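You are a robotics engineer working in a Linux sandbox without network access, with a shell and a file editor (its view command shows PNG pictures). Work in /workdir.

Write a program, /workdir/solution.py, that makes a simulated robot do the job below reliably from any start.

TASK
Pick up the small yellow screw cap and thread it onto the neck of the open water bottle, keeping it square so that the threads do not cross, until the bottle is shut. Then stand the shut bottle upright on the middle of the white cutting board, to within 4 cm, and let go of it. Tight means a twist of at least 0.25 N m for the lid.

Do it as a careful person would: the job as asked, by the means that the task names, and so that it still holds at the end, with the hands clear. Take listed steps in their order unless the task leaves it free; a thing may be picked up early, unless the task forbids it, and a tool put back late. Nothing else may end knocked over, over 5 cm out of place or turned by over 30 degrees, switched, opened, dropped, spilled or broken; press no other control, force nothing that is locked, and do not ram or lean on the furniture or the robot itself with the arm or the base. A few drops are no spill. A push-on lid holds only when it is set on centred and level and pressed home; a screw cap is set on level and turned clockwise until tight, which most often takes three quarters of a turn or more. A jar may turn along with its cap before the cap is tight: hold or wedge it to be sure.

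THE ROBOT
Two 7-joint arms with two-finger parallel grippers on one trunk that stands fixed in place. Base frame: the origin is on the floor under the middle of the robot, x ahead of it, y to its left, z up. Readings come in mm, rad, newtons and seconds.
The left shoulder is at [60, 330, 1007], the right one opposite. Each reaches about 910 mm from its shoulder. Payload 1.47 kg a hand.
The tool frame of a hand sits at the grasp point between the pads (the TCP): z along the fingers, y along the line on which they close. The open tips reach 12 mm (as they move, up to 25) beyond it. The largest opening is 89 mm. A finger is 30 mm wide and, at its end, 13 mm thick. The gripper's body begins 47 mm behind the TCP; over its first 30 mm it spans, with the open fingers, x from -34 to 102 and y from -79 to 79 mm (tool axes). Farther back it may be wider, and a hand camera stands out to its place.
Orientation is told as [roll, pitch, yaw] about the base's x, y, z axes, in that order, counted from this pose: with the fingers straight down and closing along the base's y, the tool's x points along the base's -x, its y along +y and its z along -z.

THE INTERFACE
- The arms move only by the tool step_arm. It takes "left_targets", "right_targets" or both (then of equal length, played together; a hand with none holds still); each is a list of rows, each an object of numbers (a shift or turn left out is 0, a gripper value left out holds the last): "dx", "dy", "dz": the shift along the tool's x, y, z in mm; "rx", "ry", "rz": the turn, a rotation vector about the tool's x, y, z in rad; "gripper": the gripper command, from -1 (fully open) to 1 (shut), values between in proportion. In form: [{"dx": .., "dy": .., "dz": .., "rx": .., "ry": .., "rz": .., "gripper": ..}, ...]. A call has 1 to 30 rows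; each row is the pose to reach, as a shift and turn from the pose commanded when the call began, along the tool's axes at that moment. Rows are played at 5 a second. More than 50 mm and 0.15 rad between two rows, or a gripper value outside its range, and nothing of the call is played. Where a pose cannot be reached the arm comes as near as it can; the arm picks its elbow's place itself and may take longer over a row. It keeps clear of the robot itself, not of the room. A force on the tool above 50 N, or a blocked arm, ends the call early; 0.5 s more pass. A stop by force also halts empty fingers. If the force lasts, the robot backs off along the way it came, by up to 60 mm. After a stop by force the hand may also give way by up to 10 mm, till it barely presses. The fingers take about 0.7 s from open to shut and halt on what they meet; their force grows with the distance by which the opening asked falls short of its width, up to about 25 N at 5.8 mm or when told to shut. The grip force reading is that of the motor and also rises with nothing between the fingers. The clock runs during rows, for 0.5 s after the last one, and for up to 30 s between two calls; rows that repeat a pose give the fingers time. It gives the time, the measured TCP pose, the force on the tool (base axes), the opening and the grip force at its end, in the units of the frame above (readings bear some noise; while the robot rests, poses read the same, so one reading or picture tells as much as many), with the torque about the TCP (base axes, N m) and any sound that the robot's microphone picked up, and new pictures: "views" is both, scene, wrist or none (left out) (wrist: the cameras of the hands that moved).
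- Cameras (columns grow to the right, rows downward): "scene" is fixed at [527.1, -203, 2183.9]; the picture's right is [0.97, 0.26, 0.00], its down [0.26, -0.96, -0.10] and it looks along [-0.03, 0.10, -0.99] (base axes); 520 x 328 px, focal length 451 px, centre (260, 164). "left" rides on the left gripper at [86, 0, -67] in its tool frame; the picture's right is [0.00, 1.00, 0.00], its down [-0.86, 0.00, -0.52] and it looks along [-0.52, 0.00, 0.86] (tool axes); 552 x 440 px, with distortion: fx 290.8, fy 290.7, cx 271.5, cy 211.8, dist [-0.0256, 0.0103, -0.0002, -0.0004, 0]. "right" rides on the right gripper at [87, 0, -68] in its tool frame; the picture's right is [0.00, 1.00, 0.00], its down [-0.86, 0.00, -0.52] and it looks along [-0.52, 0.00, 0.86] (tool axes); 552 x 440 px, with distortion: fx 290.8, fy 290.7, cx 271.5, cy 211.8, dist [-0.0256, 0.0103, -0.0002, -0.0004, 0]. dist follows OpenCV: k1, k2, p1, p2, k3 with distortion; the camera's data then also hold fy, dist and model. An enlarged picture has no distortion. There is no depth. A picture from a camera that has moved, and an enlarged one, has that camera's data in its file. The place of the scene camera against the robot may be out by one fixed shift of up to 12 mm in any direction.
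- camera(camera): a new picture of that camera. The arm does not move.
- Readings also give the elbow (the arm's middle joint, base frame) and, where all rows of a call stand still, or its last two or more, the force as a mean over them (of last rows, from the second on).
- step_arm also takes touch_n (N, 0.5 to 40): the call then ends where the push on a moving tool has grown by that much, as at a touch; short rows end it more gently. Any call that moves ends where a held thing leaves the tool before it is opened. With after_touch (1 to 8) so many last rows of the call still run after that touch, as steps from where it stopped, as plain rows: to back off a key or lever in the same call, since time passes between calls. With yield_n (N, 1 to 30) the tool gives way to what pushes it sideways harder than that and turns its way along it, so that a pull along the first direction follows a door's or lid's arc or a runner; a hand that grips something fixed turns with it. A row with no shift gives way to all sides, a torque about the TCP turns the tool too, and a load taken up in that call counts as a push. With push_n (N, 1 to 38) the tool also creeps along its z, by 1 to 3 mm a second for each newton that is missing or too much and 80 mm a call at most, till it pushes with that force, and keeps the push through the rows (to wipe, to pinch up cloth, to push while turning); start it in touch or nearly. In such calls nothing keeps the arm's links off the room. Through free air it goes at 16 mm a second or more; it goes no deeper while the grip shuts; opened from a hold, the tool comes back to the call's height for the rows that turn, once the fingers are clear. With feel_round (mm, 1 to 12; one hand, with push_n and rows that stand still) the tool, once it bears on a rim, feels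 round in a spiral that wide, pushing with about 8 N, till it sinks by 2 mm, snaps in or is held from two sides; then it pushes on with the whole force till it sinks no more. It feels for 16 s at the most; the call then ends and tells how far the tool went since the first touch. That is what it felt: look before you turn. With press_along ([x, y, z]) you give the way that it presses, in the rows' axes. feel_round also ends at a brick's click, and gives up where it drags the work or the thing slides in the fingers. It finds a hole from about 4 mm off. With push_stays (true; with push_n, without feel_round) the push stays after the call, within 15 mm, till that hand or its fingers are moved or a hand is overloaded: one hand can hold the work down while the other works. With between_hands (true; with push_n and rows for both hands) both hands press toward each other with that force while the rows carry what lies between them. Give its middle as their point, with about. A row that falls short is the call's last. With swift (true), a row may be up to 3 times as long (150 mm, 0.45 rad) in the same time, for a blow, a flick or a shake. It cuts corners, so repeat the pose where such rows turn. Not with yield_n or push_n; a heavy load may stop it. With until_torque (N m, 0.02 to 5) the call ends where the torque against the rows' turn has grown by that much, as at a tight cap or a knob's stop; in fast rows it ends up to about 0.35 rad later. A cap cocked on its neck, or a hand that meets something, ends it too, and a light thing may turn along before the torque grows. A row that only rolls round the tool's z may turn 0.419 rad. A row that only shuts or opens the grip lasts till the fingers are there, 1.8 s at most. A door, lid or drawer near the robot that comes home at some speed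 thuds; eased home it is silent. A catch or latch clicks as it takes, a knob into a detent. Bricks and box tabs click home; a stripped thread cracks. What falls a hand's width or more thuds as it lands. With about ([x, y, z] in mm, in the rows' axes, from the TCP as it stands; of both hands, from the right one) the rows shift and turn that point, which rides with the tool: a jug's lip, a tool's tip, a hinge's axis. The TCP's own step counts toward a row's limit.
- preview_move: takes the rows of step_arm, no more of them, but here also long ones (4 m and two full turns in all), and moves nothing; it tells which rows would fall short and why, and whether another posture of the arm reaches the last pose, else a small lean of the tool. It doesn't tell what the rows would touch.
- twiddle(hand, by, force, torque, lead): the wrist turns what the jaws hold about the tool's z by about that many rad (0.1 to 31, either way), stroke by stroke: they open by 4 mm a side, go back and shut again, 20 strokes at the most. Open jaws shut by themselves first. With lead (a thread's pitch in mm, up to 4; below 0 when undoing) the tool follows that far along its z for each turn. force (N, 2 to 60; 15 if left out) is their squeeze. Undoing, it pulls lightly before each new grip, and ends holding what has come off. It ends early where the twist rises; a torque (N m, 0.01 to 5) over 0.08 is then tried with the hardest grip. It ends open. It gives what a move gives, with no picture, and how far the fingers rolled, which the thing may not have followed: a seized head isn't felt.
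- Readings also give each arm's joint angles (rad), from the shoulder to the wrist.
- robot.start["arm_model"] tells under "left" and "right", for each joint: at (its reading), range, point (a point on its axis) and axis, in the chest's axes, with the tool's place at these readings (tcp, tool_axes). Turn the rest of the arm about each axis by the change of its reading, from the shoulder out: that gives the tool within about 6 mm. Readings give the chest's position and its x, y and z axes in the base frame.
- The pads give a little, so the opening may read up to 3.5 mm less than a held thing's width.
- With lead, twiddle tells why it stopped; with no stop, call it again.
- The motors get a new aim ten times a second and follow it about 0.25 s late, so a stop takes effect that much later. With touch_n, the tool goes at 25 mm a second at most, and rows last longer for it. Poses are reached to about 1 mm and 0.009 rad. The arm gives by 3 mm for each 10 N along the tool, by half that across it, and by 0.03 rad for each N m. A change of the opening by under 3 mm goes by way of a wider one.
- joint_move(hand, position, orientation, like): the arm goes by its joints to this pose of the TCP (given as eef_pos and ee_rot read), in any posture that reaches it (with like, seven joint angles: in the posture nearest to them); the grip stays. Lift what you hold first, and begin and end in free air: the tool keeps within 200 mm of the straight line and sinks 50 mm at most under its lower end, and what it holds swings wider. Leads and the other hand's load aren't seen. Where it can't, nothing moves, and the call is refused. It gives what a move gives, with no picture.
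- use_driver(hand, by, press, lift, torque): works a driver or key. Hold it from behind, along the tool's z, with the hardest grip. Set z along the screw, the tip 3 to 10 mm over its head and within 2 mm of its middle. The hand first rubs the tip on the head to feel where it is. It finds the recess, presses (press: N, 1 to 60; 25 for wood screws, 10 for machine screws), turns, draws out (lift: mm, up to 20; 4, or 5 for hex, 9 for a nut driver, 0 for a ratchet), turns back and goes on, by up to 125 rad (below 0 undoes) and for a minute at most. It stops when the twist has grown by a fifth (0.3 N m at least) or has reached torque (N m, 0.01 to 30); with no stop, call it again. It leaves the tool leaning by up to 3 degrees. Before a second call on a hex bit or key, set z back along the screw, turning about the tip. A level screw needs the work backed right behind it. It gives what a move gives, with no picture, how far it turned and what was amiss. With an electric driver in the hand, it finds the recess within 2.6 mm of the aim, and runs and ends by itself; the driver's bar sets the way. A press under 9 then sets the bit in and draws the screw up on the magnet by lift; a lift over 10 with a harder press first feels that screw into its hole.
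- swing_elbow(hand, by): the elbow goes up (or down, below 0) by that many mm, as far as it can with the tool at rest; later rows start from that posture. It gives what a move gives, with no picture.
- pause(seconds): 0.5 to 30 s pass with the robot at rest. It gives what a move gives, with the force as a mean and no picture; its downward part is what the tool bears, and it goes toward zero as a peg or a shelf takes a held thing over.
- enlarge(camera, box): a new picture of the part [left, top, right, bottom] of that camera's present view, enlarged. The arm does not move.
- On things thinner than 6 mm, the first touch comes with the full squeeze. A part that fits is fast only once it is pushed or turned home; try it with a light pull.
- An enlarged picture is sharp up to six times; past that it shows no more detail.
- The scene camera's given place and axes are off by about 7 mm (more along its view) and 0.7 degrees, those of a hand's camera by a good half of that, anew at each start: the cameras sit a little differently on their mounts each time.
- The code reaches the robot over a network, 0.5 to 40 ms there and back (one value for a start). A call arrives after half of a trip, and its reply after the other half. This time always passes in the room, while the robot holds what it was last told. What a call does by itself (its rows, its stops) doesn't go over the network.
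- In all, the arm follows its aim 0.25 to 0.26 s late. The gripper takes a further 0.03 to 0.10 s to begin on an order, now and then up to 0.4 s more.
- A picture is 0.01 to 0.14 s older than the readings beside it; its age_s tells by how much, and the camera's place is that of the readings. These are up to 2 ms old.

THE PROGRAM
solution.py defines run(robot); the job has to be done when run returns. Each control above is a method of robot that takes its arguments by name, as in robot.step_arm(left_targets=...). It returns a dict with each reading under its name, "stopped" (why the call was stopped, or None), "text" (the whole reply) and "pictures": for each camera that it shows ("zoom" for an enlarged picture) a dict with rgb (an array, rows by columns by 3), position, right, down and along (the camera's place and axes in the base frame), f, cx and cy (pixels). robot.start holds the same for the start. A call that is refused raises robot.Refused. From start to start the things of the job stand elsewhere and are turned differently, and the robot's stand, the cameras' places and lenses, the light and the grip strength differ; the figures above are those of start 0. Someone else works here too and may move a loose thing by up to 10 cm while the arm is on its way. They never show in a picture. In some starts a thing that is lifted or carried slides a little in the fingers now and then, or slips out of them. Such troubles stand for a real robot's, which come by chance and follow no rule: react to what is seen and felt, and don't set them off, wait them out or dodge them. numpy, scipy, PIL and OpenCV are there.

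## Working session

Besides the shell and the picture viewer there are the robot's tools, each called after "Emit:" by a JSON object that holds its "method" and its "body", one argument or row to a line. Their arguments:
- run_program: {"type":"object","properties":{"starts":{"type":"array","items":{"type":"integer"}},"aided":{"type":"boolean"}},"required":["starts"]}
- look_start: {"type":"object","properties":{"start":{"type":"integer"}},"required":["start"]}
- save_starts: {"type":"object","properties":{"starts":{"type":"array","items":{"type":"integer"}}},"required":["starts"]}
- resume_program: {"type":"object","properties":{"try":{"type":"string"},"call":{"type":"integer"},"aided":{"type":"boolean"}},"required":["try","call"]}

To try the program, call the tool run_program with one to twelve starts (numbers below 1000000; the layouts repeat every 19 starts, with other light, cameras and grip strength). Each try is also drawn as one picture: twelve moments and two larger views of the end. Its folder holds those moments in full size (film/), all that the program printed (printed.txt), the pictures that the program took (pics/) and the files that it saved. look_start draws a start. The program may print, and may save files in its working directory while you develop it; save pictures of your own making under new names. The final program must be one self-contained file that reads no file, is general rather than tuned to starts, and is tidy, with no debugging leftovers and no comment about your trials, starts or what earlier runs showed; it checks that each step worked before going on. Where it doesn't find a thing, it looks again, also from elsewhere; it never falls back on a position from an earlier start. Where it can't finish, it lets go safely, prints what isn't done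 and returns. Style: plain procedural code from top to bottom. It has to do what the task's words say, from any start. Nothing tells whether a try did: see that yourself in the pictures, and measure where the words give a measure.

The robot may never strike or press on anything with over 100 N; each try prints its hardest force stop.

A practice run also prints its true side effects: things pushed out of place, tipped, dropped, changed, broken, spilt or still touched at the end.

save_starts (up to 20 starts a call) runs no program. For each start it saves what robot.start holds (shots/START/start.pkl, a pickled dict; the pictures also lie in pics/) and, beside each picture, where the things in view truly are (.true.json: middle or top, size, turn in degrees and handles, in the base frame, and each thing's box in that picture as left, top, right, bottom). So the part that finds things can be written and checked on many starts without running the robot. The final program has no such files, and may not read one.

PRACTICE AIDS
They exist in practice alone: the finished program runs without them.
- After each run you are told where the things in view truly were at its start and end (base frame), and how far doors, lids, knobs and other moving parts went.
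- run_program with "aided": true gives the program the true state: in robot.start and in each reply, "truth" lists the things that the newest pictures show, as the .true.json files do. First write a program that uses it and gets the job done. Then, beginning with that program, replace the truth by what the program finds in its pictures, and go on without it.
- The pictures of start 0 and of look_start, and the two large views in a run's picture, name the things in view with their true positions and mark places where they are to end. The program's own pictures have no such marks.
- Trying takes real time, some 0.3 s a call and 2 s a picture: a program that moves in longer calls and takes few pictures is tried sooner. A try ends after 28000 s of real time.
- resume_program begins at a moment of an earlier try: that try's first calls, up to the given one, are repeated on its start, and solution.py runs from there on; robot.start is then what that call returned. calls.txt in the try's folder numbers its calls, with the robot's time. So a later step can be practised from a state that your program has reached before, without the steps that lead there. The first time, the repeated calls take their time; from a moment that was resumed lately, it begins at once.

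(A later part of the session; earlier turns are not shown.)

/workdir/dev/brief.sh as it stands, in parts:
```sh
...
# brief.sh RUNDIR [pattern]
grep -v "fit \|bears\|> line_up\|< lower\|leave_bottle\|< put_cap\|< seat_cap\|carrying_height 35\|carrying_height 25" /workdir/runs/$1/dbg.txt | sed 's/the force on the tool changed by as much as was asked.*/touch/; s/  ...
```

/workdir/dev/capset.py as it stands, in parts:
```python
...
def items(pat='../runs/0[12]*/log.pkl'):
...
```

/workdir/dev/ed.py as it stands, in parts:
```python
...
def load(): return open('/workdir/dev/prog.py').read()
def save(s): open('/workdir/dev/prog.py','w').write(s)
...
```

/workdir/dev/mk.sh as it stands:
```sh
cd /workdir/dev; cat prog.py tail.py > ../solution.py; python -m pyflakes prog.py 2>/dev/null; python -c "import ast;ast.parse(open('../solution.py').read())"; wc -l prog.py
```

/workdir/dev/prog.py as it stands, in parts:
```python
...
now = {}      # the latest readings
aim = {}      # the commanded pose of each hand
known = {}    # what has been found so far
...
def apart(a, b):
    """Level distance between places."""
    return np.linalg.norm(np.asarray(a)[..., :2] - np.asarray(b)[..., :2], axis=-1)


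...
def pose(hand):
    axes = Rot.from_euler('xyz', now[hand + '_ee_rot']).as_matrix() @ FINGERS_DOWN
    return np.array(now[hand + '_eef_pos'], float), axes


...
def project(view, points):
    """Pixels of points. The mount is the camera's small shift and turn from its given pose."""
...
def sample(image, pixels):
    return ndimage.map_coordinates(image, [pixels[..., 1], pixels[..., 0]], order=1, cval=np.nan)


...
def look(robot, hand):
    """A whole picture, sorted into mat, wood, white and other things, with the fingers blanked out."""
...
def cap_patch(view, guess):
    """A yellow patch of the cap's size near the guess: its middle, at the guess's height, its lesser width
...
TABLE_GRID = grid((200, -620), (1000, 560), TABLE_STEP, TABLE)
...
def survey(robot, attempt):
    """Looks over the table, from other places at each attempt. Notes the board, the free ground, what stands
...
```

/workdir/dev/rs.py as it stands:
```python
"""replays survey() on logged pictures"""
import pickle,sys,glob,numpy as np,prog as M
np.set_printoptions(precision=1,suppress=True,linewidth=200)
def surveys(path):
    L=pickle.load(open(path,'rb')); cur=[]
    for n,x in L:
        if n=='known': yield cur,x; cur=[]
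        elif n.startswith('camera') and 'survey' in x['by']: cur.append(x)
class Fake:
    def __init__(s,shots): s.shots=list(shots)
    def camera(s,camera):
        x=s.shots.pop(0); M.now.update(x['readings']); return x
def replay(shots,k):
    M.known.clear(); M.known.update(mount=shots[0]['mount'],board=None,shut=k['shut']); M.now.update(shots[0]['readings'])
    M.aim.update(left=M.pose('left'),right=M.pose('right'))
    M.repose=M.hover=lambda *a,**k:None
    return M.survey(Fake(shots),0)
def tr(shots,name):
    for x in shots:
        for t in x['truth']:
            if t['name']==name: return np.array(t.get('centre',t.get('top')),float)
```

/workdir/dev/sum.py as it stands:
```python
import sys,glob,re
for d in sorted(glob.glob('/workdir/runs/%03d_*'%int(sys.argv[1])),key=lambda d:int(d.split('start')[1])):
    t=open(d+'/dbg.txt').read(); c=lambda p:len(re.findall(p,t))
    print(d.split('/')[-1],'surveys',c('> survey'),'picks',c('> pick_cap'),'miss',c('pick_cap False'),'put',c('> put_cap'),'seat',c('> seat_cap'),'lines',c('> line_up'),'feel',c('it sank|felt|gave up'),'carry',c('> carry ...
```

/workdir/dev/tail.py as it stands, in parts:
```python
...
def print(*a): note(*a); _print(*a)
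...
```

```bash
cd /workdir; python dev/sum.py 37 | cut -c1-110 | grep -v "surveys 2 picks 1 miss 0 put 0 seat 1 .* short 0 left tool 0"; cd dev; cat > f3.py <<'EOF'
from rs import *
from PIL import Image
tiles=[]
for p in sorted(glob.glob('../runs/037_*/log.pkl')):
    for shots,k in surveys(p):
        if not k['shut']: continue
        t=tr(shots,'lid'); x=shots[0]; M.known.update(mount=x['mount']); v=M.look(Fake([x]),'right')
        r=M.cap_patch(v,t+[8,-8,0]); print(p[8:20],None if r is None else (r[0]-t,round(r[1])), k['board'][:2]-tr(list(surveys(p))[0][0],'board')[:2], len(k['bottle guesses']))
        tiles.append(np.array(Image.fromarray(x['pictures']['right']['rgb']).resize((276,220))))
Image.fromarray(np.vstack([np.hstack(tiles[:5]),np.hstack(tiles[5:10])])).save('../pics/m.png')
EOF
python f3.py
```

```text
037_start170 (array([ 2. , -1.6,  0. ]), 32) [-2.  0.] 6
037_start171 (array([ 5.4, -3.4,  0. ]), 30) [-1.  1.] 4
037_start172 (array([ 0.4, -0.7,  0. ]), 30) [-2.  3.] 6
037_start173 (array([-4.6,  0.7,  0. ]), 30) [-2.  2.] 4
037_start174 (array([ 2.6, -7.1,  0. ]), 31) [ 2. -2.] 6
037_start175 (array([0.9, 4.8, 0. ]), 31) [-4.  1.] 4
037_start176 (array([-1.4,  0.3,  0. ]), 31) [-5.  3.] 4
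037_start177 (array([ 0.1, -0.4,  0. ]), 31) [1. 5.] 5
037_start182 (array([-1.6,  0.2,  0. ]), 31) [-2.  2.] 4
037_start190 (array([-2.5,  6.1,  0. ]), 32) [-1. -3.] 2
```

View /workdir/pics/m.png

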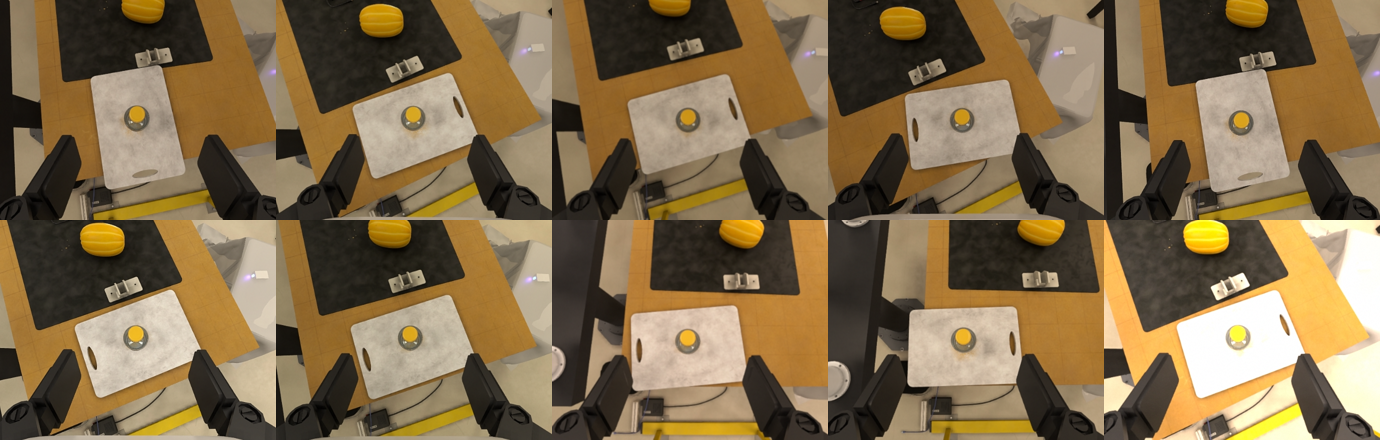

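Emit:
{"method": "save_starts", "body": {
  "starts": [300,301,302,303,304,305,306,307,308,309,310,311,312,313,314,315,316,317,318,319]
}}

```text
shots/300: start.pkl, pics/000_scene.true.json, pics/000_right.true.json, pics/000_left.true.json
shots/301: start.pkl, pics/000_scene.true.json, pics/000_right.true.json, pics/000_left.true.json
shots/302: start.pkl, pics/000_scene.true.json, pics/000_right.true.json, pics/000_left.true.json
shots/303: start.pkl, pics/000_scene.true.json, pics/000_right.true.json, pics/000_left.true.json
shots/304: start.pkl, pics/000_scene.true.json, pics/000_right.true.json, pics/000_left.true.json
shots/305: start.pkl, pics/000_scene.true.json, pics/000_right.true.json, pics/000_left.true.json
shots/306: start.pkl, pics/000_scene.true.json, pics/000_right.true.json, pics/000_left.true.json
shots/307: start.pkl, pics/000_scene.true.json, pics/000_right.true.json, pics/000_left.true.json
shots/308: start.pkl, pics/000_scene.true.json, pics/000_right.true.json, pics/000_left.true.json
shots/309: start.pkl, pics/000_scene.true.json, pics/000_right.true.json, pics/000_left.true.json
shots/310: start.pkl, pics/000_scene.true.json, pics/000_right.true.json, pics/000_left.true.json
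shots/311: start.pkl, pics/000_scene.true.json, pics/000_right.true.json, pics/000_left.true.json
shots/312: start.pkl, pics/000_scene.true.json, pics/000_right.true.json, pics/000_left.true.json
shots/313: start.pkl, pics/000_scene.true.json, pics/000_right.true.json, pics/000_left.true.json
shots/314: start.pkl, pics/000_scene.true.json, pics/000_right.true.json, pics/000_left.true.json
shots/315: start.pkl, pics/000_scene.true.json, pics/000_right.true.json, pics/000_left.true.json
shots/316: start.pkl, pics/000_scene.true.json, pics/000_right.true.json, pics/000_left.true.json
shots/317: start.pkl, pics/000_scene.true.json, pics/000_right.true.json, pics/000_left.true.json
shots/318: start.pkl, pics/000_scene.true.json, pics/000_right.true.json, pics/000_left.true.json
shots/319: start.pkl, pics/000_scene.true.json, pics/000_right.true.json, pics/000_left.true.json
```

```bash
cd /workdir/dev; cat > e1.py <<'EOF'
from rs import *
import cv2
R=[];done=set()
for p in sorted(glob.glob('../runs/0*/log.pkl'),reverse=True):
    s=int(p.split('start')[1].split('/')[0])
    if int(p[8:11])<24 or s in done: continue
    try: shots,k=next(surveys(p))
    except Exception: continue
    if len(shots)<4: continue
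    done.add(s); row=[s]
    for x in (shots[1],shots[0]):
        h=list(x['pictures'])[0]; M.known.update(mount=np.zeros(6)); v=M.look(Fake([x]),h); rgb=x['pictures'][h]['rgb']
        px=M.project(v,M.TABLE_GRID[(k['ground']==740)&(k['room']>25)]); c=np.nanmedian([M.sample(rgb[...,i].astype(float),px) for i in range(3)],1)
        row+=list(c)
    R.append(row)
R=np.array(R); print(len(R)); print(np.nanpercentile(R[:,1:],[0,2,10,50,90,98,100],axis=0))
o=np.argsort(R[:,2]); print(R[o[:3]]); print(R[o[-5:]]); o=np.argsort(R[:,5]); print(R[o[-4:]])
EOF
python e1.py 2>&1 | grep -v Warn
```

```text
Traceback (most recent call last):
  File "/workdir/dev/e1.py", line 13, in <module>
    px=M.project(v,M.TABLE_GRID[(k['ground']==740)&(k['room']>25)]); c=np.nanmedian([M.sample(rgb[...,i].astype(float),px) for i in range(3)],1)
                                 ~^^^^^^^^^^
KeyError: 'ground'
```

```bash
cd /workdir/dev; sed -i "s/if len(shots)<4: continue/if len(shots)<4 or 'ground' not in k: continue/" e1.py; python e1.py 2>&1 | grep -v Warn; cat > e2.py <<'EOF'
import pickle,glob,numpy as np,cv2
np.set_printoptions(precision=1,suppress=True,linewidth=200)
R=[]
for p in glob.glob('../shots/*/start.pkl'):
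    s=int(p.split('/')[2]); d=pickle.load(open(p,'rb')); row=[s]
    for h in ('left','right'):
        rgb=d['pictures'][h]['rgb'].astype(float); r,g,b=np.moveaxis(rgb,-1,0); ch=(r+g-2*b)/(r+g+b+30)
        m=(ch>0.33)&(g>60); row+=list(np.median(rgb[m],0)) if m.sum()>2000 else [np.nan]*3
        if h=='left':
            dark=rgb[...,1]; row+=[np.median(np.abs(cv2.Laplacian(dark,cv2.CV_64F)))]
    R.append(row)
R=np.array(R); print(len(R)); print(np.nanpercentile(R[:,1:],[0,2,10,50,90,98,100],axis=0))
for c,sl in ((2,slice(0,4)),(2,slice(-5,None)),(4,slice(-3,None))):
    Q=R[np.isfinite(R[:,c])]; print(Q[np.argsort(Q[:,c])[sl]])
EOF
python e2.py
```

```text
78
[[145.9 100.8  40.8 128.   91.   36. ]
 [148.3 104.6  42.1 133.5  92.7  37. ]
 [156.1 110.   43.6 141.5  97.5  38.3]
 [176.  125.5  53.  160.7 110.9  45.1]
 [208.1 152.4  66.1 189.1 134.7  55.7]
 [227.5 162.1  72.1 227.9 160.   70.9]
 [254.1 187.7  83.5 254.7 239.1 103.2]]
[[146.  145.9 100.8  40.8 139.7  97.3  39.2]
 [173.  148.9 103.1  43.1 144.5  98.8  39.6]
 [190.  153.9 105.9  43.6 254.6 183.1  84.9]]
[[140.  212.6 154.2  67.5 156.9 109.6  44.9]
 [164.  217.8 154.6  68.3 185.7 134.6  57. ]
 [124.  217.5 155.2  67.3 165.1 112.6  46. ]
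 [167.  239.  170.3  74.2 178.3 128.8  55.1]
 [125.  254.1 187.7  83.5 170.  118.5  48.9]]
[[122.  199.5 148.7  64.7 195.3 139.1  57.2]
 [135.  190.2 145.   61.7 205.1 140.4  59. ]
 [190.  153.9 105.9  43.6 254.6 183.1  84.9]
 [138.  204.5 142.7  57.9 254.7 239.1 103.2]]
79
[[121.   88.   32.    2.  119.   78.   28. ]
 [136.7  92.9  37.6   2.  125.6  89.   33.6]
 [147.8 105.   42.8   3.  142.6  96.   37. ]
 [169.  120.   49.    3.  158.  111.   45. ]
 [197.2 142.6  59.4   3.  181.2 131.   53. ]
 [208.9 149.9  65.4   3.  191.6 136.3  56.9]
 [237.  175.   75.    3.  198.  139.   60. ]]
[[ 38. 135.  88.  32.   2. 164. 117.  47.]
 [  6. 121.  89.  38.   3. 158. 114.  49.]
 [ 41. 138.  96.  37.   3. 156. 108.  42.]
 [ 40. 142.  97.  38.   3. 146. 103.  39.]]
[[ 36. 196. 147.  64.   3. 185. 138.  60.]
 [  3. 210. 148.  63.   3. 172. 118.  48.]
 [ 53. 202. 149.  66.   3. 185. 135.  56.]
 [ 42. 202. 151.  65.   3. 159. 113.  45.]
 [312. 237. 175.  75.   3. 180. 132.  55.]]
[[312. 237. 175.  75.   3. 180. 132.  55.]
 [ 28. 204. 145.  59.   3. 159. 114.  46.]
 [ 34. 208. 146.  62.   3. 178. 125.  51.]]
```

```bash
cd /workdir; cat > dev/mode_gain.py <<'EOF'

import os, re as _re
_G = GAINS[int(_re.search(r'start(\d+)', os.getcwd()).group(1)) % len(GAINS)]
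class _Gain:
    def __init__(s, r): s.r = r; s.start = r.start; s.Refused = r.Refused
    def __getattr__(s, name):
        def call(**k):
            r = getattr(s.r, name)(**k)
            if k.get('camera') == 'left':
                for p in r['pictures'].values(): p['rgb'] = np.clip(p['rgb'] * np.array(_G), 0, 255).astype(np.uint8)
            return r
        return call
_run2 = run
def run(robot):
    _print('gain', _G); _run2(_Gain(robot))
EOF
sh dev/mk.sh; echo "GAINS=[2.2,1.8,0.6,2.0,(1.15,1.0,0.8),(0.88,1.0,1.2)]" >> solution.py; cat dev/mode_gain.py >> solution.py
```

```text
1052 prog.py
```

Emit:
{"method": "run_program", "body": {
  "starts": [150,151,152,153,154,155],
  "aided": true
}}

```text
start 150: the program ran to its end; ended at 449 s after 192 calls; force stops 0; side effects: none; picture: runs/039_start150/film.png
truly, at the start (base frame, mm): water bottle middle [502.0, 221.0, 848.0], turned 108.0 degrees; board top [705.0, -207.0, 751.0], turned -180.0 degrees
truly, at the end (base frame, mm): water bottle middle [520.0, 43.0, 848.0], turned 106.0 degrees; board top [705.0, -207.0, 751.0], turned -180.0 degrees; lid middle [520.0, 299.0, 748.0], turned -91.0 degrees
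gain 2.2
Not done: shutting the bottle and standing it on the board (the bottle could not be found and gripped).

start 151: the program ran to its end; ended at 279 s after 125 calls; force stops 0; side effects: none; picture: runs/039_start151/film.png
truly, at the start (base frame, mm): water bottle middle [479.0, 137.0, 848.0], turned 66.0 degrees; board top [630.0, -200.0, 752.0], turned -90.0 degrees
truly, at the end (base frame, mm): water bottle middle [479.0, 137.0, 848.0], turned 66.0 degrees; board top [630.0, -200.0, 752.0], turned -90.0 degrees
gain 1.8
Not done: shutting the bottle and standing it on the board (the bottle could not be found and gripped).

start 152: the program ran to its end; ended at 231 s after 92 calls; force stops 0; side effects: none; picture: runs/039_start152/film.png
truly, at the start (base frame, mm): water bottle middle [432.0, -178.0, 846.0], turned 11.0 degrees; board top [741.0, -221.0, 751.0], turned -5.0 degrees; lid middle [650.0, 100.0, 748.0], turned -180.0 degrees
truly, at the end (base frame, mm): water bottle middle [733.0, -223.0, 857.0], turned -10.0 degrees; part-peeled melon middle [784.0, 155.0, 794.0], turned 157.0 degrees; lid middle [733.0, -223.0, 961.0], turned 150.0 degrees; data lead plug middle [706.0, 345.0, 745.0], turned -179.0 degrees; lead sleeve middle [645.0, 383.0, 745.0], turned -177.0 degrees; red lead middle [685.0, 380.0, 745.0]; power lead plug middle [723.0, 368.0, 745.0], turned 157.0 degrees; tool rest middle [791.0, -28.0, 761.0], turned -179.0 degrees
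gain 0.6
The bottle is shut and stands on the middle of the board.

start 153: the program ran to its end; ended at 300 s after 132 calls; force stops 0; side effects: none; picture: runs/039_start153/film.png
truly, at the start (base frame, mm): water bottle middle [365.0, 97.0, 846.0], turned 60.0 degrees; board top [674.0, -243.0, 751.0], turned 0.0 degrees; lid middle [600.0, 150.0, 748.0], turned -180.0 degrees
truly, at the end (base frame, mm): water bottle middle [365.0, 97.0, 846.0], turned 60.0 degrees; board top [674.0, -243.0, 751.0], turned 0.0 degrees
gain 2.0
Not done: shutting the bottle and standing it on the board (the bottle could not be found and gripped).

start 154: the program ran to its end; ended at 252 s after 95 calls; force stops 0; side effects: none; picture: runs/039_start154/film.png
truly, at the start (base frame, mm): water bottle middle [468.0, 145.0, 848.0], turned -97.0 degrees; board top [734.0, -250.0, 751.0], turned 165.0 degrees; lid middle [550.0, 100.0, 748.0], turned 180.0 degrees; lead sleeve middle [545.0, 383.0, 745.0], turned -177.0 degrees; part-peeled melon middle [684.0, 155.0, 794.0], turned 157.0 degrees; data lead plug middle [606.0, 345.0, 745.0], turned -179.0 degrees; red lead middle [585.0, 380.0, 745.0]; power lead plug middle [623.0, 368.0, 745.0], turned 157.0 degrees
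truly, at the end (base frame, mm): water bottle middle [728.0, -256.0, 857.0], turned -123.0 degrees; board top [734.0, -250.0, 751.0], turned 165.0 degrees; part-peeled melon middle [684.0, 155.0, 794.0], turned 157.0 degrees; lid middle [728.0, -256.0, 961.0], turned -13.0 degrees; data lead plug middle [606.0, 345.0, 745.0], turned -179.0 degrees; tool rest middle [691.0, -29.0, 761.0], turned -179.0 degrees; power lead plug middle [623.0, 368.0, 745.0], turned 157.0 degrees; red lead middle [585.0, 380.0, 745.0]; lead sleeve middle [545.0, 383.0, 745.0], turned -177.0 degrees
gain (1.15, 1.0, 0.8)
The bottle is shut and stands on the middle of the board.

start 155: the program ran to its end; ended at 240 s after 91 calls; force stops 0; side effects: none; picture: runs/039_start155/film.png
truly, at the start (base frame, mm): water bottle middle [446.0, -193.0, 846.0], turned -164.0 degrees; board top [630.0, -250.0, 752.0], turned -90.0 degrees; plastic board middle [630.0, -250.0, 746.0], turned -90.0 degrees
truly, at the end (base frame, mm): water bottle middle [632.0, -247.0, 858.0], turned -176.0 degrees; board top [630.0, -250.0, 752.0], turned -90.0 degrees; lid middle [632.0, -248.0, 962.0], turned 152.0 degrees; part-peeled melon middle [734.0, 155.0, 794.0], turned 157.0 degrees; data lead plug middle [656.0, 345.0, 745.0], turned -179.0 degrees; power lead plug middle [673.0, 368.0, 745.0], turned 157.0 degrees; red lead middle [635.0, 380.0, 745.0]; tool rest middle [741.0, -29.0, 761.0], turned -179.0 degrees; lead sleeve middle [595.0, 383.0, 745.0], turned -177.0 degrees; plastic board middle [630.0, -250.0, 746.0], turned -90.0 degrees
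gain (0.88, 1.0, 1.2)
The bottle is shut and stands on the middle of the board.
```

```bash
cd /workdir; for s in 150 151 153; do echo == $s; grep -v "true\|bears" runs/039_start$s/dbg.txt | sed 's/  */ /g' | cut -c1-150 | head -16; done; cd dev; cat > g1.py <<'EOF'
from rs import *
from PIL import Image
rs=lambda a,s:np.array(Image.fromarray(a).resize(s))
row=[rs(next(surveys('../runs/030_start138/log.pkl'))[0][0]['pictures']['right']['rgb'],(340,271))]
row2=[]
for s in (150,151,153):
    p='../runs/039_start%d/log.pkl'%s
    row.append(rs(next(surveys(p))[0][2]['pictures']['left']['rgb'],(340,271)))
    Z=[x for n,x in pickle.load(open(p,'rb')) if n.startswith('enlarge')]
    row2+=[rs(Z[i]['pictures']['zoom']['rgb'],(226,226)) for i in (0,1)]
b=np.hstack(row2); Image.fromarray(np.vstack([np.hstack(row)[:,:b.shape[1]],b])).save('../pics/m.png')
EOF
python g1.py
```

```text
== 150
 > take_bottle () t0
 > survey (0) t0
 < survey True
 board [ 708. -208. 751.] bottle () cap ([600. 148. 754.], [596. 260. 754.], [ 916. -328. 752.], [ 916. -124. 752.]) obst 3023
 > survey (1) t18
 < survey True
 board [ 708. -208. 751.] bottle ([372. 272. 953.], [368. 204. 953.], [364. 160. 953.], [500. 220. 955.]) cap ([600. 148. 754.], [560. 204. 754.], [48
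 > calibrate ([372. 272. 953.]) t56
 fit ring [366.15 254.47 953.51] tilt0.0 share 0.08
 fit ring [354.37 267.38 963.13] tilt0.0 share 0.06
 < calibrate None
 mount [0. 0. 0.] [0. 0. 0.]
 > calibrate ([368. 204. 953.]) t70
 fit ring [437.38 238.47 957.01] tilt0.0 share 0.05
 fit ring [350.96 211.56 965.34] tilt0.0 share 0.09
 < calibrate None
== 151
 > take_bottle () t0
 > survey (0) t0
 < survey True
 board [ 628. -200. 751.] bottle ([ 520. -100. 964.]) cap ([600. 152. 754.], [ 612. -352. 763.], [ 664. -388. 763.], [560. 224. 754.]) obst 5679
 > calibrate ([ 520. -100. 964.]) t18
 fit ring [ 520.22 -113.17 970.41] tilt0.0 share 0.11
 fit ring [503.37 -83.51 972.47] tilt0.0 share 0.11
 < calibrate None
 mount [0. 0. 0.] [0. 0. 0.]
 > survey (1) t34
 < survey True
 board [ 628. -196. 751.] bottle ([376. 260. 953.], [372. 136. 953.], [376. 220. 953.], [372. 176. 953.]) cap ([608. 148. 754.], [456. 136. 754.], [52
 > calibrate ([376. 260. 953.]) t69
 fit ring [442.54 287.2 956.69] tilt0.0 share 0.05
 fit ring [430.04 301.66 961.21] tilt0.0 share 0.05
 < calibrate None
== 153
 > take_bottle () t0
 > survey (0) t0
 < survey True
 board [ 672. -244. 751.] bottle ([ 628. -220. 964.]) cap ([600. 148. 754.], [ 652. -372. 763.], [376. 100. 752.], [ 932. -336. 752.]) obst 4695
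 > calibrate ([ 628. -220. 964.]) t19
 fit ring [ 607.61 -195.57 968.18] tilt0.0 share 0.11
 < calibrate None
 mount [0. 0. 0.] [0. 0. 0.]
 > survey (1) t35
 < survey True
 board [ 672. -244. 751.] bottle ([368. 160. 953.], [372. 220. 953.], [372. 284. 953.]) cap ([596. 148. 754.], [956. -16. 752.], [392. 148. 752.], [35
 > calibrate ([368. 160. 953.]) t70
 fit ring [369.23 157.55 974.52] tilt0.0 share 0.14
 fit ring [370.07 173.6 979.61] tilt0.0 share 0.65
 fit ring [347.78 152.95 961.18] tilt0.0 share 0.06
 fit ring [377.06 157.79 954.13] tilt0.0 share 0.08
```

View /workdir/pics/m.png

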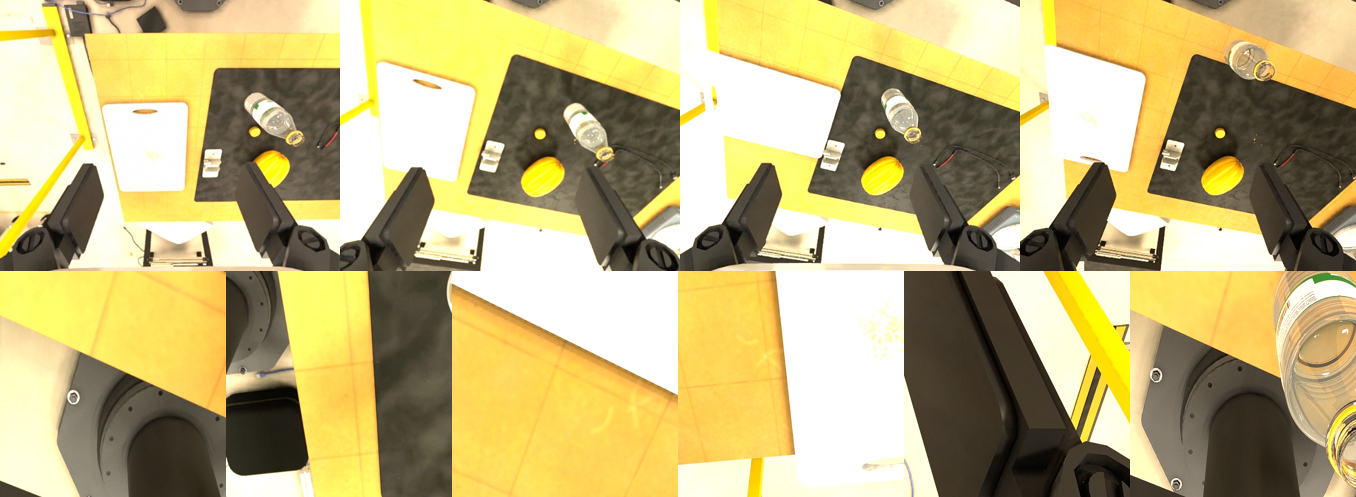

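```bash
cd /workdir/dev; cat > g2.py <<'EOF'
from rs import *
import copy,warnings; warnings.simplefilter('ignore')
from multiprocessing import Pool
def gained(x,g):
    x=dict(x); x['pictures']={k:dict(p,rgb=np.clip(p['rgb']*np.array(g),0,255).astype(np.uint8)) for k,p in x['pictures'].items()}; return x
def one(a):
    p,gl,gr=a
    shots,k=next(surveys(p)); S=[gained(shots[0],gr)]+[gained(x,gl) for x in shots[1:]]
    M.known.clear(); M.known.update(M.NOTHING_KNOWN); M.now.update(S[0]['readings']); M.aim.update(left=M.pose('left'),right=M.pose('right'))
    M.repose=M.hover=lambda *a,**k:None
    ok=M.survey(Fake(S),0); K=M.known
    rank=lambda G,t:next((i for i,g in enumerate(G) if M.apart(g,t)<15),9)
    return int(p.split('start')[1].split('/')[0]),rank(K['bottle guesses'],tr(shots,'water bottle')),rank(K['cap guesses'],tr(shots,'lid')),M.apart(K['board'],tr(shots,'board')) if ok else 999,len(K['obstacles'])/len(k['obstacles']),(K['room']>42).sum()/(k['room']>42).sum(),np.mean(K['ground']!=k['ground'])*100
if __name__=='__main__':
    P=sorted(glob.glob('../runs/033_*/log.pkl')+glob.glob('../runs/035_start16*/log.pkl')+glob.glob('../runs/030_start13[58]/log.pkl')+glob.glob('../runs/026_start125/log.pkl')+glob.glob('../runs/037_start1[79][03]/log.pkl'))
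    with Pool(4) as pool:
        for gl,gr in eval(sys.argv[1]):
            R=np.array(pool.map(one,[(p,gl,gr) for p in P if gl<=1 or not any(s in p for s in ('125','167','164'))]))
            print(gl,gr,'bottle',np.bincount(R[:,1].astype(int)),'cap',np.bincount(R[:,2].astype(int)),'board',R[:,3].max().round(),'obst',np.percentile(R[:,4],[0,50,100]),'room',np.percentile(R[:,5],[0,50,100]),'ground%',np.percentile(R[:,6],[50,100]))
EOF
nproc; time python g2.py "[(1,1),(1.5,1),(1.9,1),(0.65,1)]"; cat > g3.py <<'EOF'
from rs import *
for p,i in (('030_start138',0),('037_start190',0),('026_start125',2),('033_start150',2),('033_start153',0),('037_start173',2),('037_start173',3)):
    shots,k=next(surveys('../runs/%s/log.pkl'%p)); x=shots[i]; h=list(x['pictures'])[0]; M.known.update(mount=np.zeros(6)); v=M.look(Fake([x]),h); rgb=x['pictures'][h]['rgb'].astype(float)
    col=lambda P:np.nanmedian([M.sample(rgb[...,c],M.project(v,P.reshape(-1,3))) for c in range(3)],1)
    G=M.TABLE_GRID
    print(p,h,'mat',col(G[(k['ground']==742)&(k['room']>25)]),'board',col(G[k['ground']>750]),'cap',col(tr(shots,'lid')+[0,0,6]),'pct',np.percentile(rgb[...,1],[10,20,25,30]))
EOF
python g3.py 2>&1 | grep -v -i warn
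```

```text
2
1 1 bottle [26] cap [24  2] board 9.0 obst [1. 1. 1.] room [1. 1. 1.] ground% [0. 0.]
1.5 1 bottle [17  1  2  0  0  0  0  0  0  3] cap [23] board 999.0 obst [1.  1.1 3.3] room [0.6 1.  1. ] ground% [ 0.5 12.8]
1.9 1 bottle [11  0  0  0  0  0  0  0  0 12] cap [23] board 999.0 obst [0.3 2.3 3.5] room [0.  0.6 0.9] ground% [ 2.9 22.6]
0.65 1 bottle [26] cap [24  2] board 9.0 obst [0.9 1.  1. ] room [1.  1.  1.1] ground% [0.4 2.6]
030_start138 right mat [90.4 80.3 64.3] board [254.6 254.6 254.5] cap [255.  254.1  68.6] pct [ 71.  83.  91. 136.]
037_start190 right mat [74.5 66.4 55.7] board [254.7 254.7 254.4] cap [254.2 253.9  68. ] pct [56. 66. 72. 89.]
026_start125 left mat [60.1 53.9 41.4] board [254.8 254.7 235.4] cap [255.  221.2  55.6] pct [47. 54. 59. 77.]
033_start150 left mat [39.7 36.6 27.7] board [226.1 212.4 184.6] cap [222.  168.9  31.9] pct [33. 38. 41. 46.]
033_start153 right mat [37.5 32.1 21.7] board [185.  164.9 133.6] cap [200.9 144.2  23.2] pct [27. 32. 39. 63.]
037_start173 left mat [35.  31.1 24. ] board [207.9 189.9 169.9] cap [203.8 150.8  24. ] pct [27. 30. 32. 35.]
037_start173 left mat [34.6 31.1 24.6] board [191.8 176.  157.7] cap [211.5 162.   74. ] pct [23. 27. 29. 30.]
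real	7m53.703s
user	13m32.023s
sys	0m6.367s
```

```bash
cd /workdir; ls; wc -l dev/prog.py; sed -n 1,330p dev/prog.py
```

```text
dev
pics
runs
shots
solution.py
start0
1052 dev/prog.py
"""Screws the yellow cap onto the water bottle and stands the bottle on the middle of the cutting board.

The right hand holds the bottle from the side. The left hand does the close looking and fetches, seats
and tightens the cap. Lengths are in mm, angles in rad, places in the base frame.
"""
import contextlib
import itertools
import warnings

import cv2
import numpy as np
from scipy import ndimage
from scipy.optimize import least_squares
from scipy.spatial.transform import Rotation as Rot

UP = np.array([0.0, 0.0, 1.0])
FINGERS_DOWN = np.diag([-1.0, 1.0, -1.0])
SHOULDER = {'left': np.array([60.0, 330.0, 1007.0]), 'right': np.array([60.0, -330.0, 1007.0])}
WRIST_BACK = 330.0                            # from the TCP to the wrist
WRIST_REACH = (210.0, 730.0)                  # from the shoulder to the wrist
POSTURE_DOWN = [0.6, 0.0, 0.0, 1.8, 0.0, 1.6, -2.5]       # joint angles with the fingers down, at yaw 0
POSTURE_LEVEL = [0.3, 0.6, -0.4, 2.0, 1.8, 1.6, -2.7]     # and of the right arm with the fingers level
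PARKING = np.array([400.0, 400.0, 1150.0])    # of the left hand, clear of the right arm
YAW_RANGE = (0.35, 5.1)                       # of the left hand with the fingers down

TABLE = 740.0
MAT_THICKNESS = 2.0
BOARD_SIZE = np.array([380.0, 260.0])
BOARD_THICKNESS = 11.0
WORKPLACE = (540.0, 40.0)                     # far from the table's edge and within reach of both hands
BOTTLE_HEIGHT = 213.0
BOTTLE_GRIP = 95.0                            # height of the grip over the bottle's foot
TRAVEL = TABLE + BOTTLE_HEIGHT + 52.0         # the left hand passes over the bottle at this height
CAP_RADIUS, CAP_HALF = 15.8, 6.4
CAP_DEPTH = 20.0                              # from the TCP to the middle of the held cap
CAP_APPROACH = 90.0                           # the last of the way to the cap runs along the fingers
CAP_HOME = -2.3                               # a cap that has run home has its middle lower than this, from the mouth
THREAD_LEAD = 3.0
CLOSING_TORQUE = 0.4                          # N m: well over tight, well under the twist at which the pads slip
NECK_YAWS = (2.6, 3.3, 1.9)                   # of the left hand as it sets the cap on
LEAN = np.radians(-25)                        # pitch of a grip from which the hand can tip the cap

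# Shapes as (radius, height): the bottle and its yellow neck ring from the mouth, the cap from its middle.
BOTTLE_PROFILE = [(20, -50), (31, -80), (32, -110), (32, -140), (32, -170), (32, -200)]
RING_BAND = (15.2, -14.0)
# Outlines as (shape, half the arc that is seen, number of points, 1 if yellow lies inside or else -1).
RING = [([(15.66, -16.0), (15.83, -13.1)], 1.8, 41, 1), ([(14.58, -12.2)], 1.3, 25, -1)]
CAP = [([(15.82, -6.42), (15.27, 4.3), (14.4, 6.05)], 3.09, 60, 1)]

NOTHING_KNOWN = {
    'mount': np.zeros(6),       # shift and turn of the left camera from its given pose
    'lens': None,               # the left camera in the tool frame
    'ground': None,             # height of the ground at each cell of TABLE_GRID
    'room': None,               # radius of the bare, even ground round each cell
    'obstacles': None,          # points of the things that stand on the mat
    'board': None,              # middle of the board's top
    'board yaw': None,
    'bottle guesses': (),       # places at which the mouth may be
    'cap guesses': (),
    'missed grips': (),         # place, yaw and pitch of the grips that did not get the cap
    'mouth': None,              # middle of the bottle's mouth
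    'moved': False,             # whether the bottle has been taken toward the workplace
    'shut': False,
}

now = {}      # the latest readings
aim = {}      # the commanded pose of each hand
known = {}    # what has been found so far


class Stuck(Exception):
    """The job cannot be finished."""


def first_found(results):
    return next((result for result in results if result is not None), None)


# ---------------------------------------------------------------- geometry

def turned(axis, angle):
    return Rot.from_euler(axis, angle).as_matrix()


def heading(yaw):
    return np.array([np.cos(yaw), np.sin(yaw), 0.0])


def at_height(place, z):
    return np.array([place[0], place[1], z], float)


def apart(a, b):
    """Level distance between places."""
    return np.linalg.norm(np.asarray(a)[..., :2] - np.asarray(b)[..., :2], axis=-1)


def grid(low, high, step, z):
    x, y = np.meshgrid(np.arange(low[0], high[0], step), np.arange(low[1], high[1], step), indexing='ij')
    return np.dstack([x, y, np.full(x.shape, z)])


def revolve(profile, count):
    return np.array([r * heading(2 * np.pi * i / count) + z * UP for r, z in profile for i in range(count)])


def from_above(yaw, pitch=0.0):
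    """Tool axes with the fingers down and the camera looking along yaw."""
    return turned('z', yaw) @ FINGERS_DOWN @ turned('y', pitch)


def lying(yaw):
    """Axes with x up and z level along yaw."""
    return np.column_stack([UP, np.cross(heading(yaw), UP), heading(yaw)])


def from_side(place, swing=0.0):
    """Tool axes in which the right hand reaches a place from the side, with its camera on top."""
    return lying(np.radians(np.interp(place[0], [550, 740, 850], [90, 65, 45])) + swing)


def in_reach(hand, place, turn):
    return WRIST_REACH[0] < np.linalg.norm(place - WRIST_BACK * turn[:, 2] - SHOULDER[hand]) < WRIST_REACH[1]


def hand_boxes(width):
    """Corners of boxes round fingers, knuckles and body, in the tool frame."""
    half, tip = width / 2, 25 - (width / 89) ** 2 * 12
    return np.array([
        [(-16, half, -10), (16, half + 13, tip)], [(-16, -half - 13, -10), (16, -half, tip)],
        [(-16, half - 5, -47), (16, half + 33, -10)], [(-16, -half - 33, -47), (16, 5 - half, -10)],
        [(-35, -52, -160), (35, 52, -47)], [(-12, -82, -85), (12, 82, -45)], [(-56, -25, -118), (-30, 25, -80)],
        [(35, -20, -120), (103, 20, -47)], [(-45, -45, -360), (45, 45, -160)]], float)


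def holding_boxes():
    """The boxes of the right hand and of the bottle in it."""
    bottle = [(-BOTTLE_GRIP, -30, -30), (BOTTLE_HEIGHT - BOTTLE_GRIP, 30, 30)]
    return np.concatenate([hand_boxes(64), [bottle]])


def holding_points(place, turn):
    boxes = [itertools.product(*(np.linspace(a, b, int((b - a) / 16) + 2) for a, b in zip(*box)))
             for box in holding_boxes()]
    return place + np.array(list(itertools.chain(*boxes))) @ turn.T


def clearance(boxes, place, turn, points):
    """Least distance between points and boxes that ride with a tool; below 0 by the number of points inside."""
    local = ((points - place) @ turn)[:, None]
    outside = np.maximum(np.maximum(boxes[:, 0] - local, local - boxes[:, 1]), 0)
    gaps = np.sqrt((outside ** 2).sum(-1))
    return np.min(gaps, initial=100) - 5 * np.sum(gaps == 0)


def approach_clearance(width, place, turn, length, points):
    """The clearance of a hand that comes that far along its fingers to a place."""
    return min(clearance(hand_boxes(width), place - gap * turn[:, 2], turn, points) for gap in (0, length / 2, length))


# ---------------------------------------------------------------- moving

def pose(hand):
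    axes = Rot.from_euler('xyz', now[hand + '_ee_rot']).as_matrix() @ FINGERS_DOWN
    return np.array(now[hand + '_eef_pos'], float), axes


def play(robot, hand, poses, width=None, **options):
    """Plays poses as one call and tells whether the hand arrived at the last."""
    start, axes = aim[hand]
    rows = []
    for place, turn in poses:
        numbers = np.r_[axes.T @ (place - start), Rot.from_matrix(axes.T @ turn).as_rotvec()]
        rows.append(dict(zip(('dx', 'dy', 'dz', 'rx', 'ry', 'rz'), map(float, numbers))))
        if width is not None:
            rows[-1]['gripper'] = float(np.clip(1 - 2 * width / 89, -1, 1))
    now.update(robot.step_arm(**{hand + '_targets': rows}, **options))
    (place, turn), (reached, axes) = poses[-1], pose(hand)
    slant = Rot.from_matrix(turn.T @ axes).as_rotvec()
    arrived = not now['stopped'] and np.linalg.norm(reached - place) < 8 and np.linalg.norm(slant) < 0.06
    trust = 0.3 if arrived else 1.0
    aim[hand] = place + trust * (reached - place), turn @ Rot.from_rotvec(trust * slant).as_matrix()
    return arrived


def move(robot, hand, place, turn=None, step=30.0, **options):
    """Goes in a straight line and tells whether the hand arrived."""
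    start, axes = aim[hand]
    swing = Rot.from_matrix(axes.T @ (axes if turn is None else turn)).as_rotvec()
    count = int(max(np.linalg.norm(place - start) / step, np.linalg.norm(swing) / 0.12)) + 1
    shares = np.r_[np.arange(1, count + 1) / count, 1.0]
    poses = [(start + s * (place - start), axes @ Rot.from_rotvec(s * swing).as_matrix()) for s in shares]
    parts = np.array_split(np.arange(len(poses)), len(poses) // 25 + 1)
    return all(play(robot, hand, [poses[i] for i in part], **options) for part in parts)


def set_fingers(robot, hand, width):
    play(robot, hand, [aim[hand]] * 4, width=width)


def holds_cap():
    return 26 < now['left_gripper_width'] < 36 and now['left_grip_force'] > 3


def holds_bottle():
    return 52 < now['right_gripper_width'] < 68 and now['right_grip_force'] > 3


def bears_bottle():
    return holds_bottle() and now['right_ft_force'][2] < -2.1


def left_yaw():
    """The left hand's yaw, unwrapped by the reading of its last joint."""
    across = aim['left'][1][:, 1]
    rough = now['left_joint angles'][6] + 2.7
    return rough + (np.arctan2(-across[0], across[1]) - rough + np.pi) % (2 * np.pi) - np.pi


def usable(yaw):
    """The nearest yaw that the left hand can take."""
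    middle = np.mean(YAW_RANGE)
    return np.clip(middle + (yaw - middle + np.pi) % (2 * np.pi) - np.pi, *YAW_RANGE)


def repose(robot, hand, place, turn, joints):
    """Goes by the joints, high in free air, to a pose in the posture nearest to the given one."""
    with warnings.catch_warnings(action='ignore'):
        orientation = Rot.from_matrix(turn @ FINGERS_DOWN).as_euler('xyz')
    now.update(robot.joint_move(hand=hand, position=place.tolist(), orientation=orientation.tolist(), like=joints))
    aim[hand] = pose(hand)


def within_reach(place):
    """The place, drawn in toward the left shoulder as far as the hand needs with its fingers down."""
    while apart(place, SHOULDER['left']) > 400 and not in_reach('left', place, FINGERS_DOWN):
        place = place + 0.01 * (at_height(SHOULDER['left'], place[2]) - place)
    return place


def hover(robot, place, yaw, **options):
    """Takes the left hand, fingers down and over the bottle's height, as near a place as it reaches."""
    if aim['left'][0][2] < TRAVEL - 3:
        move(robot, 'left', at_height(aim['left'][0], TRAVEL))
    if not -0.6 < now['left_joint angles'][0] < 1.9:          # the arm has wound itself up at the shoulder
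        high = within_reach(at_height(aim['left'][0], 1120))
        move(robot, 'left', high)
        with contextlib.suppress(robot.Refused):
            repose(robot, 'left', high, from_above(np.pi), [*POSTURE_DOWN[:6], POSTURE_DOWN[6] + np.pi])
    start, first, place = aim['left'][0], left_yaw(), within_reach(place)
    legs = int(abs(yaw - first) / 2.5) + 1
    return all(move(robot, 'left', start + s * (place - start), from_above(first + s * (yaw - first)), **options)
               for s in np.arange(1, legs + 1) / legs)


def park(robot):
    hover(robot, PARKING, left_yaw())


def lower(robot, hand, depth, force):
    """Goes down slowly and tells whether the hand or its load met something."""
    move(robot, hand, aim[hand][0] - depth * UP, step=1.5, touch_n=force)
    return bool(now['stopped'])


# ---------------------------------------------------------------- pictures

def view_of(picture, mount):
    """A picture's camera and colour measures. The tint tells the cap's yellow from wood and grey."""
    rgb = picture['rgb'].astype(np.float32)
    red, green, blue = np.moveaxis(rgb, -1, 0)
    return dict(bright=green, yellow=(red + green) / 2 - blue, chroma=(red + green - 2 * blue) / (rgb.sum(-1) + 30),
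                tint=500 * (green - 0.55 * red - 0.44 * blue) / (red + 40),
                mount=mount, eye=np.array(picture['position'], float),
                axes=np.column_stack([picture['right'], picture['down'], picture['along']]),
                f=np.array([picture['f'], picture.get('fy', picture['f'])]),
                middle=np.array([picture['cx'], picture['cy']]), dist=picture.get('dist', (0, 0)))


def project(view, points):
    """Pixels of points. The mount is the camera's small shift and turn from its given pose."""
    local = (points - view['eye']) @ view['axes'] - view['mount'][:3]
    local = local + np.cross(local, view['mount'][3:])
    flat = local[..., :2] / np.maximum(local[..., 2:], 1.0)
    r2 = np.minimum((flat ** 2).sum(-1, keepdims=True), 2.0)
    return view['middle'] + view['f'] * flat * (1 + view['dist'][0] * r2 + view['dist'][1] * r2 ** 2)


def along_ray(view, points, z):
    """Where the lines of sight through points come to a height."""
    ray = points - view['eye']
    return view['eye'] + ray * (z - view['eye'][2]) / ray[..., 2:]


def sample(image, pixels):
    return ndimage.map_coordinates(image, [pixels[..., 1], pixels[..., 0]], order=1, cval=np.nan)


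def shown(view, name, points):
    """A measure of the picture where points appear in it; NaN where they are out of sight."""
    return sample(view[name], project(view, points))


def mean_of(values):
    """The mean over the first axis of what is not NaN; 0 where all is."""
    return np.nansum(values, 0) / np.maximum(np.isfinite(values).sum(0), 1)


def look(robot, hand):
    """A whole picture, sorted into mat, wood, white and other things, with the fingers blanked out."""
    view = view_of(robot.camera(camera=hand)['pictures'][hand], known['mount'] * (hand == 'left'))
    place, axes = pose(hand)
    if hand == 'left':
        known['lens'] = dict(view, eye=axes.T @ (view['eye'] - place), axes=axes.T @ view['axes'])
    blank = np.zeros_like(view['bright'])
    blank[-40:] = np.nan
    for low, high in hand_boxes(now[hand + '_gripper_width'])[:4]:
        corners = place + np.array(list(itertools.product(*zip(low - 3, high + 3)))) @ axes.T
        cv2.fillConvexPoly(blank, cv2.convexHull(project(view, corners).astype(np.int32)), np.nan)
    bright, chroma, tint = (cv2.GaussianBlur(view[name], (0, 0), 1.0) for name in ('bright', 'chroma', 'tint'))
    dark = 1.45 * np.median(np.r_[bright[(bright < 70) & (chroma < 0.35)], 40])
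    view['mat'] = blank + ((bright < dark) & (chroma < 0.35))
    view['wood'] = blank + ((chroma >= 0.35) & (chroma < 0.62) & (tint < 33))
    view['white'] = blank + ((bright > 110) & (chroma < 0.3))
    view['other'] = 1 - view['mat'] - view['wood'] - view['white']
    view['tint'] = blank + np.minimum(tint, 70) * (chroma > 0.3)
    return view


def zoom(robot, point, radius):
```

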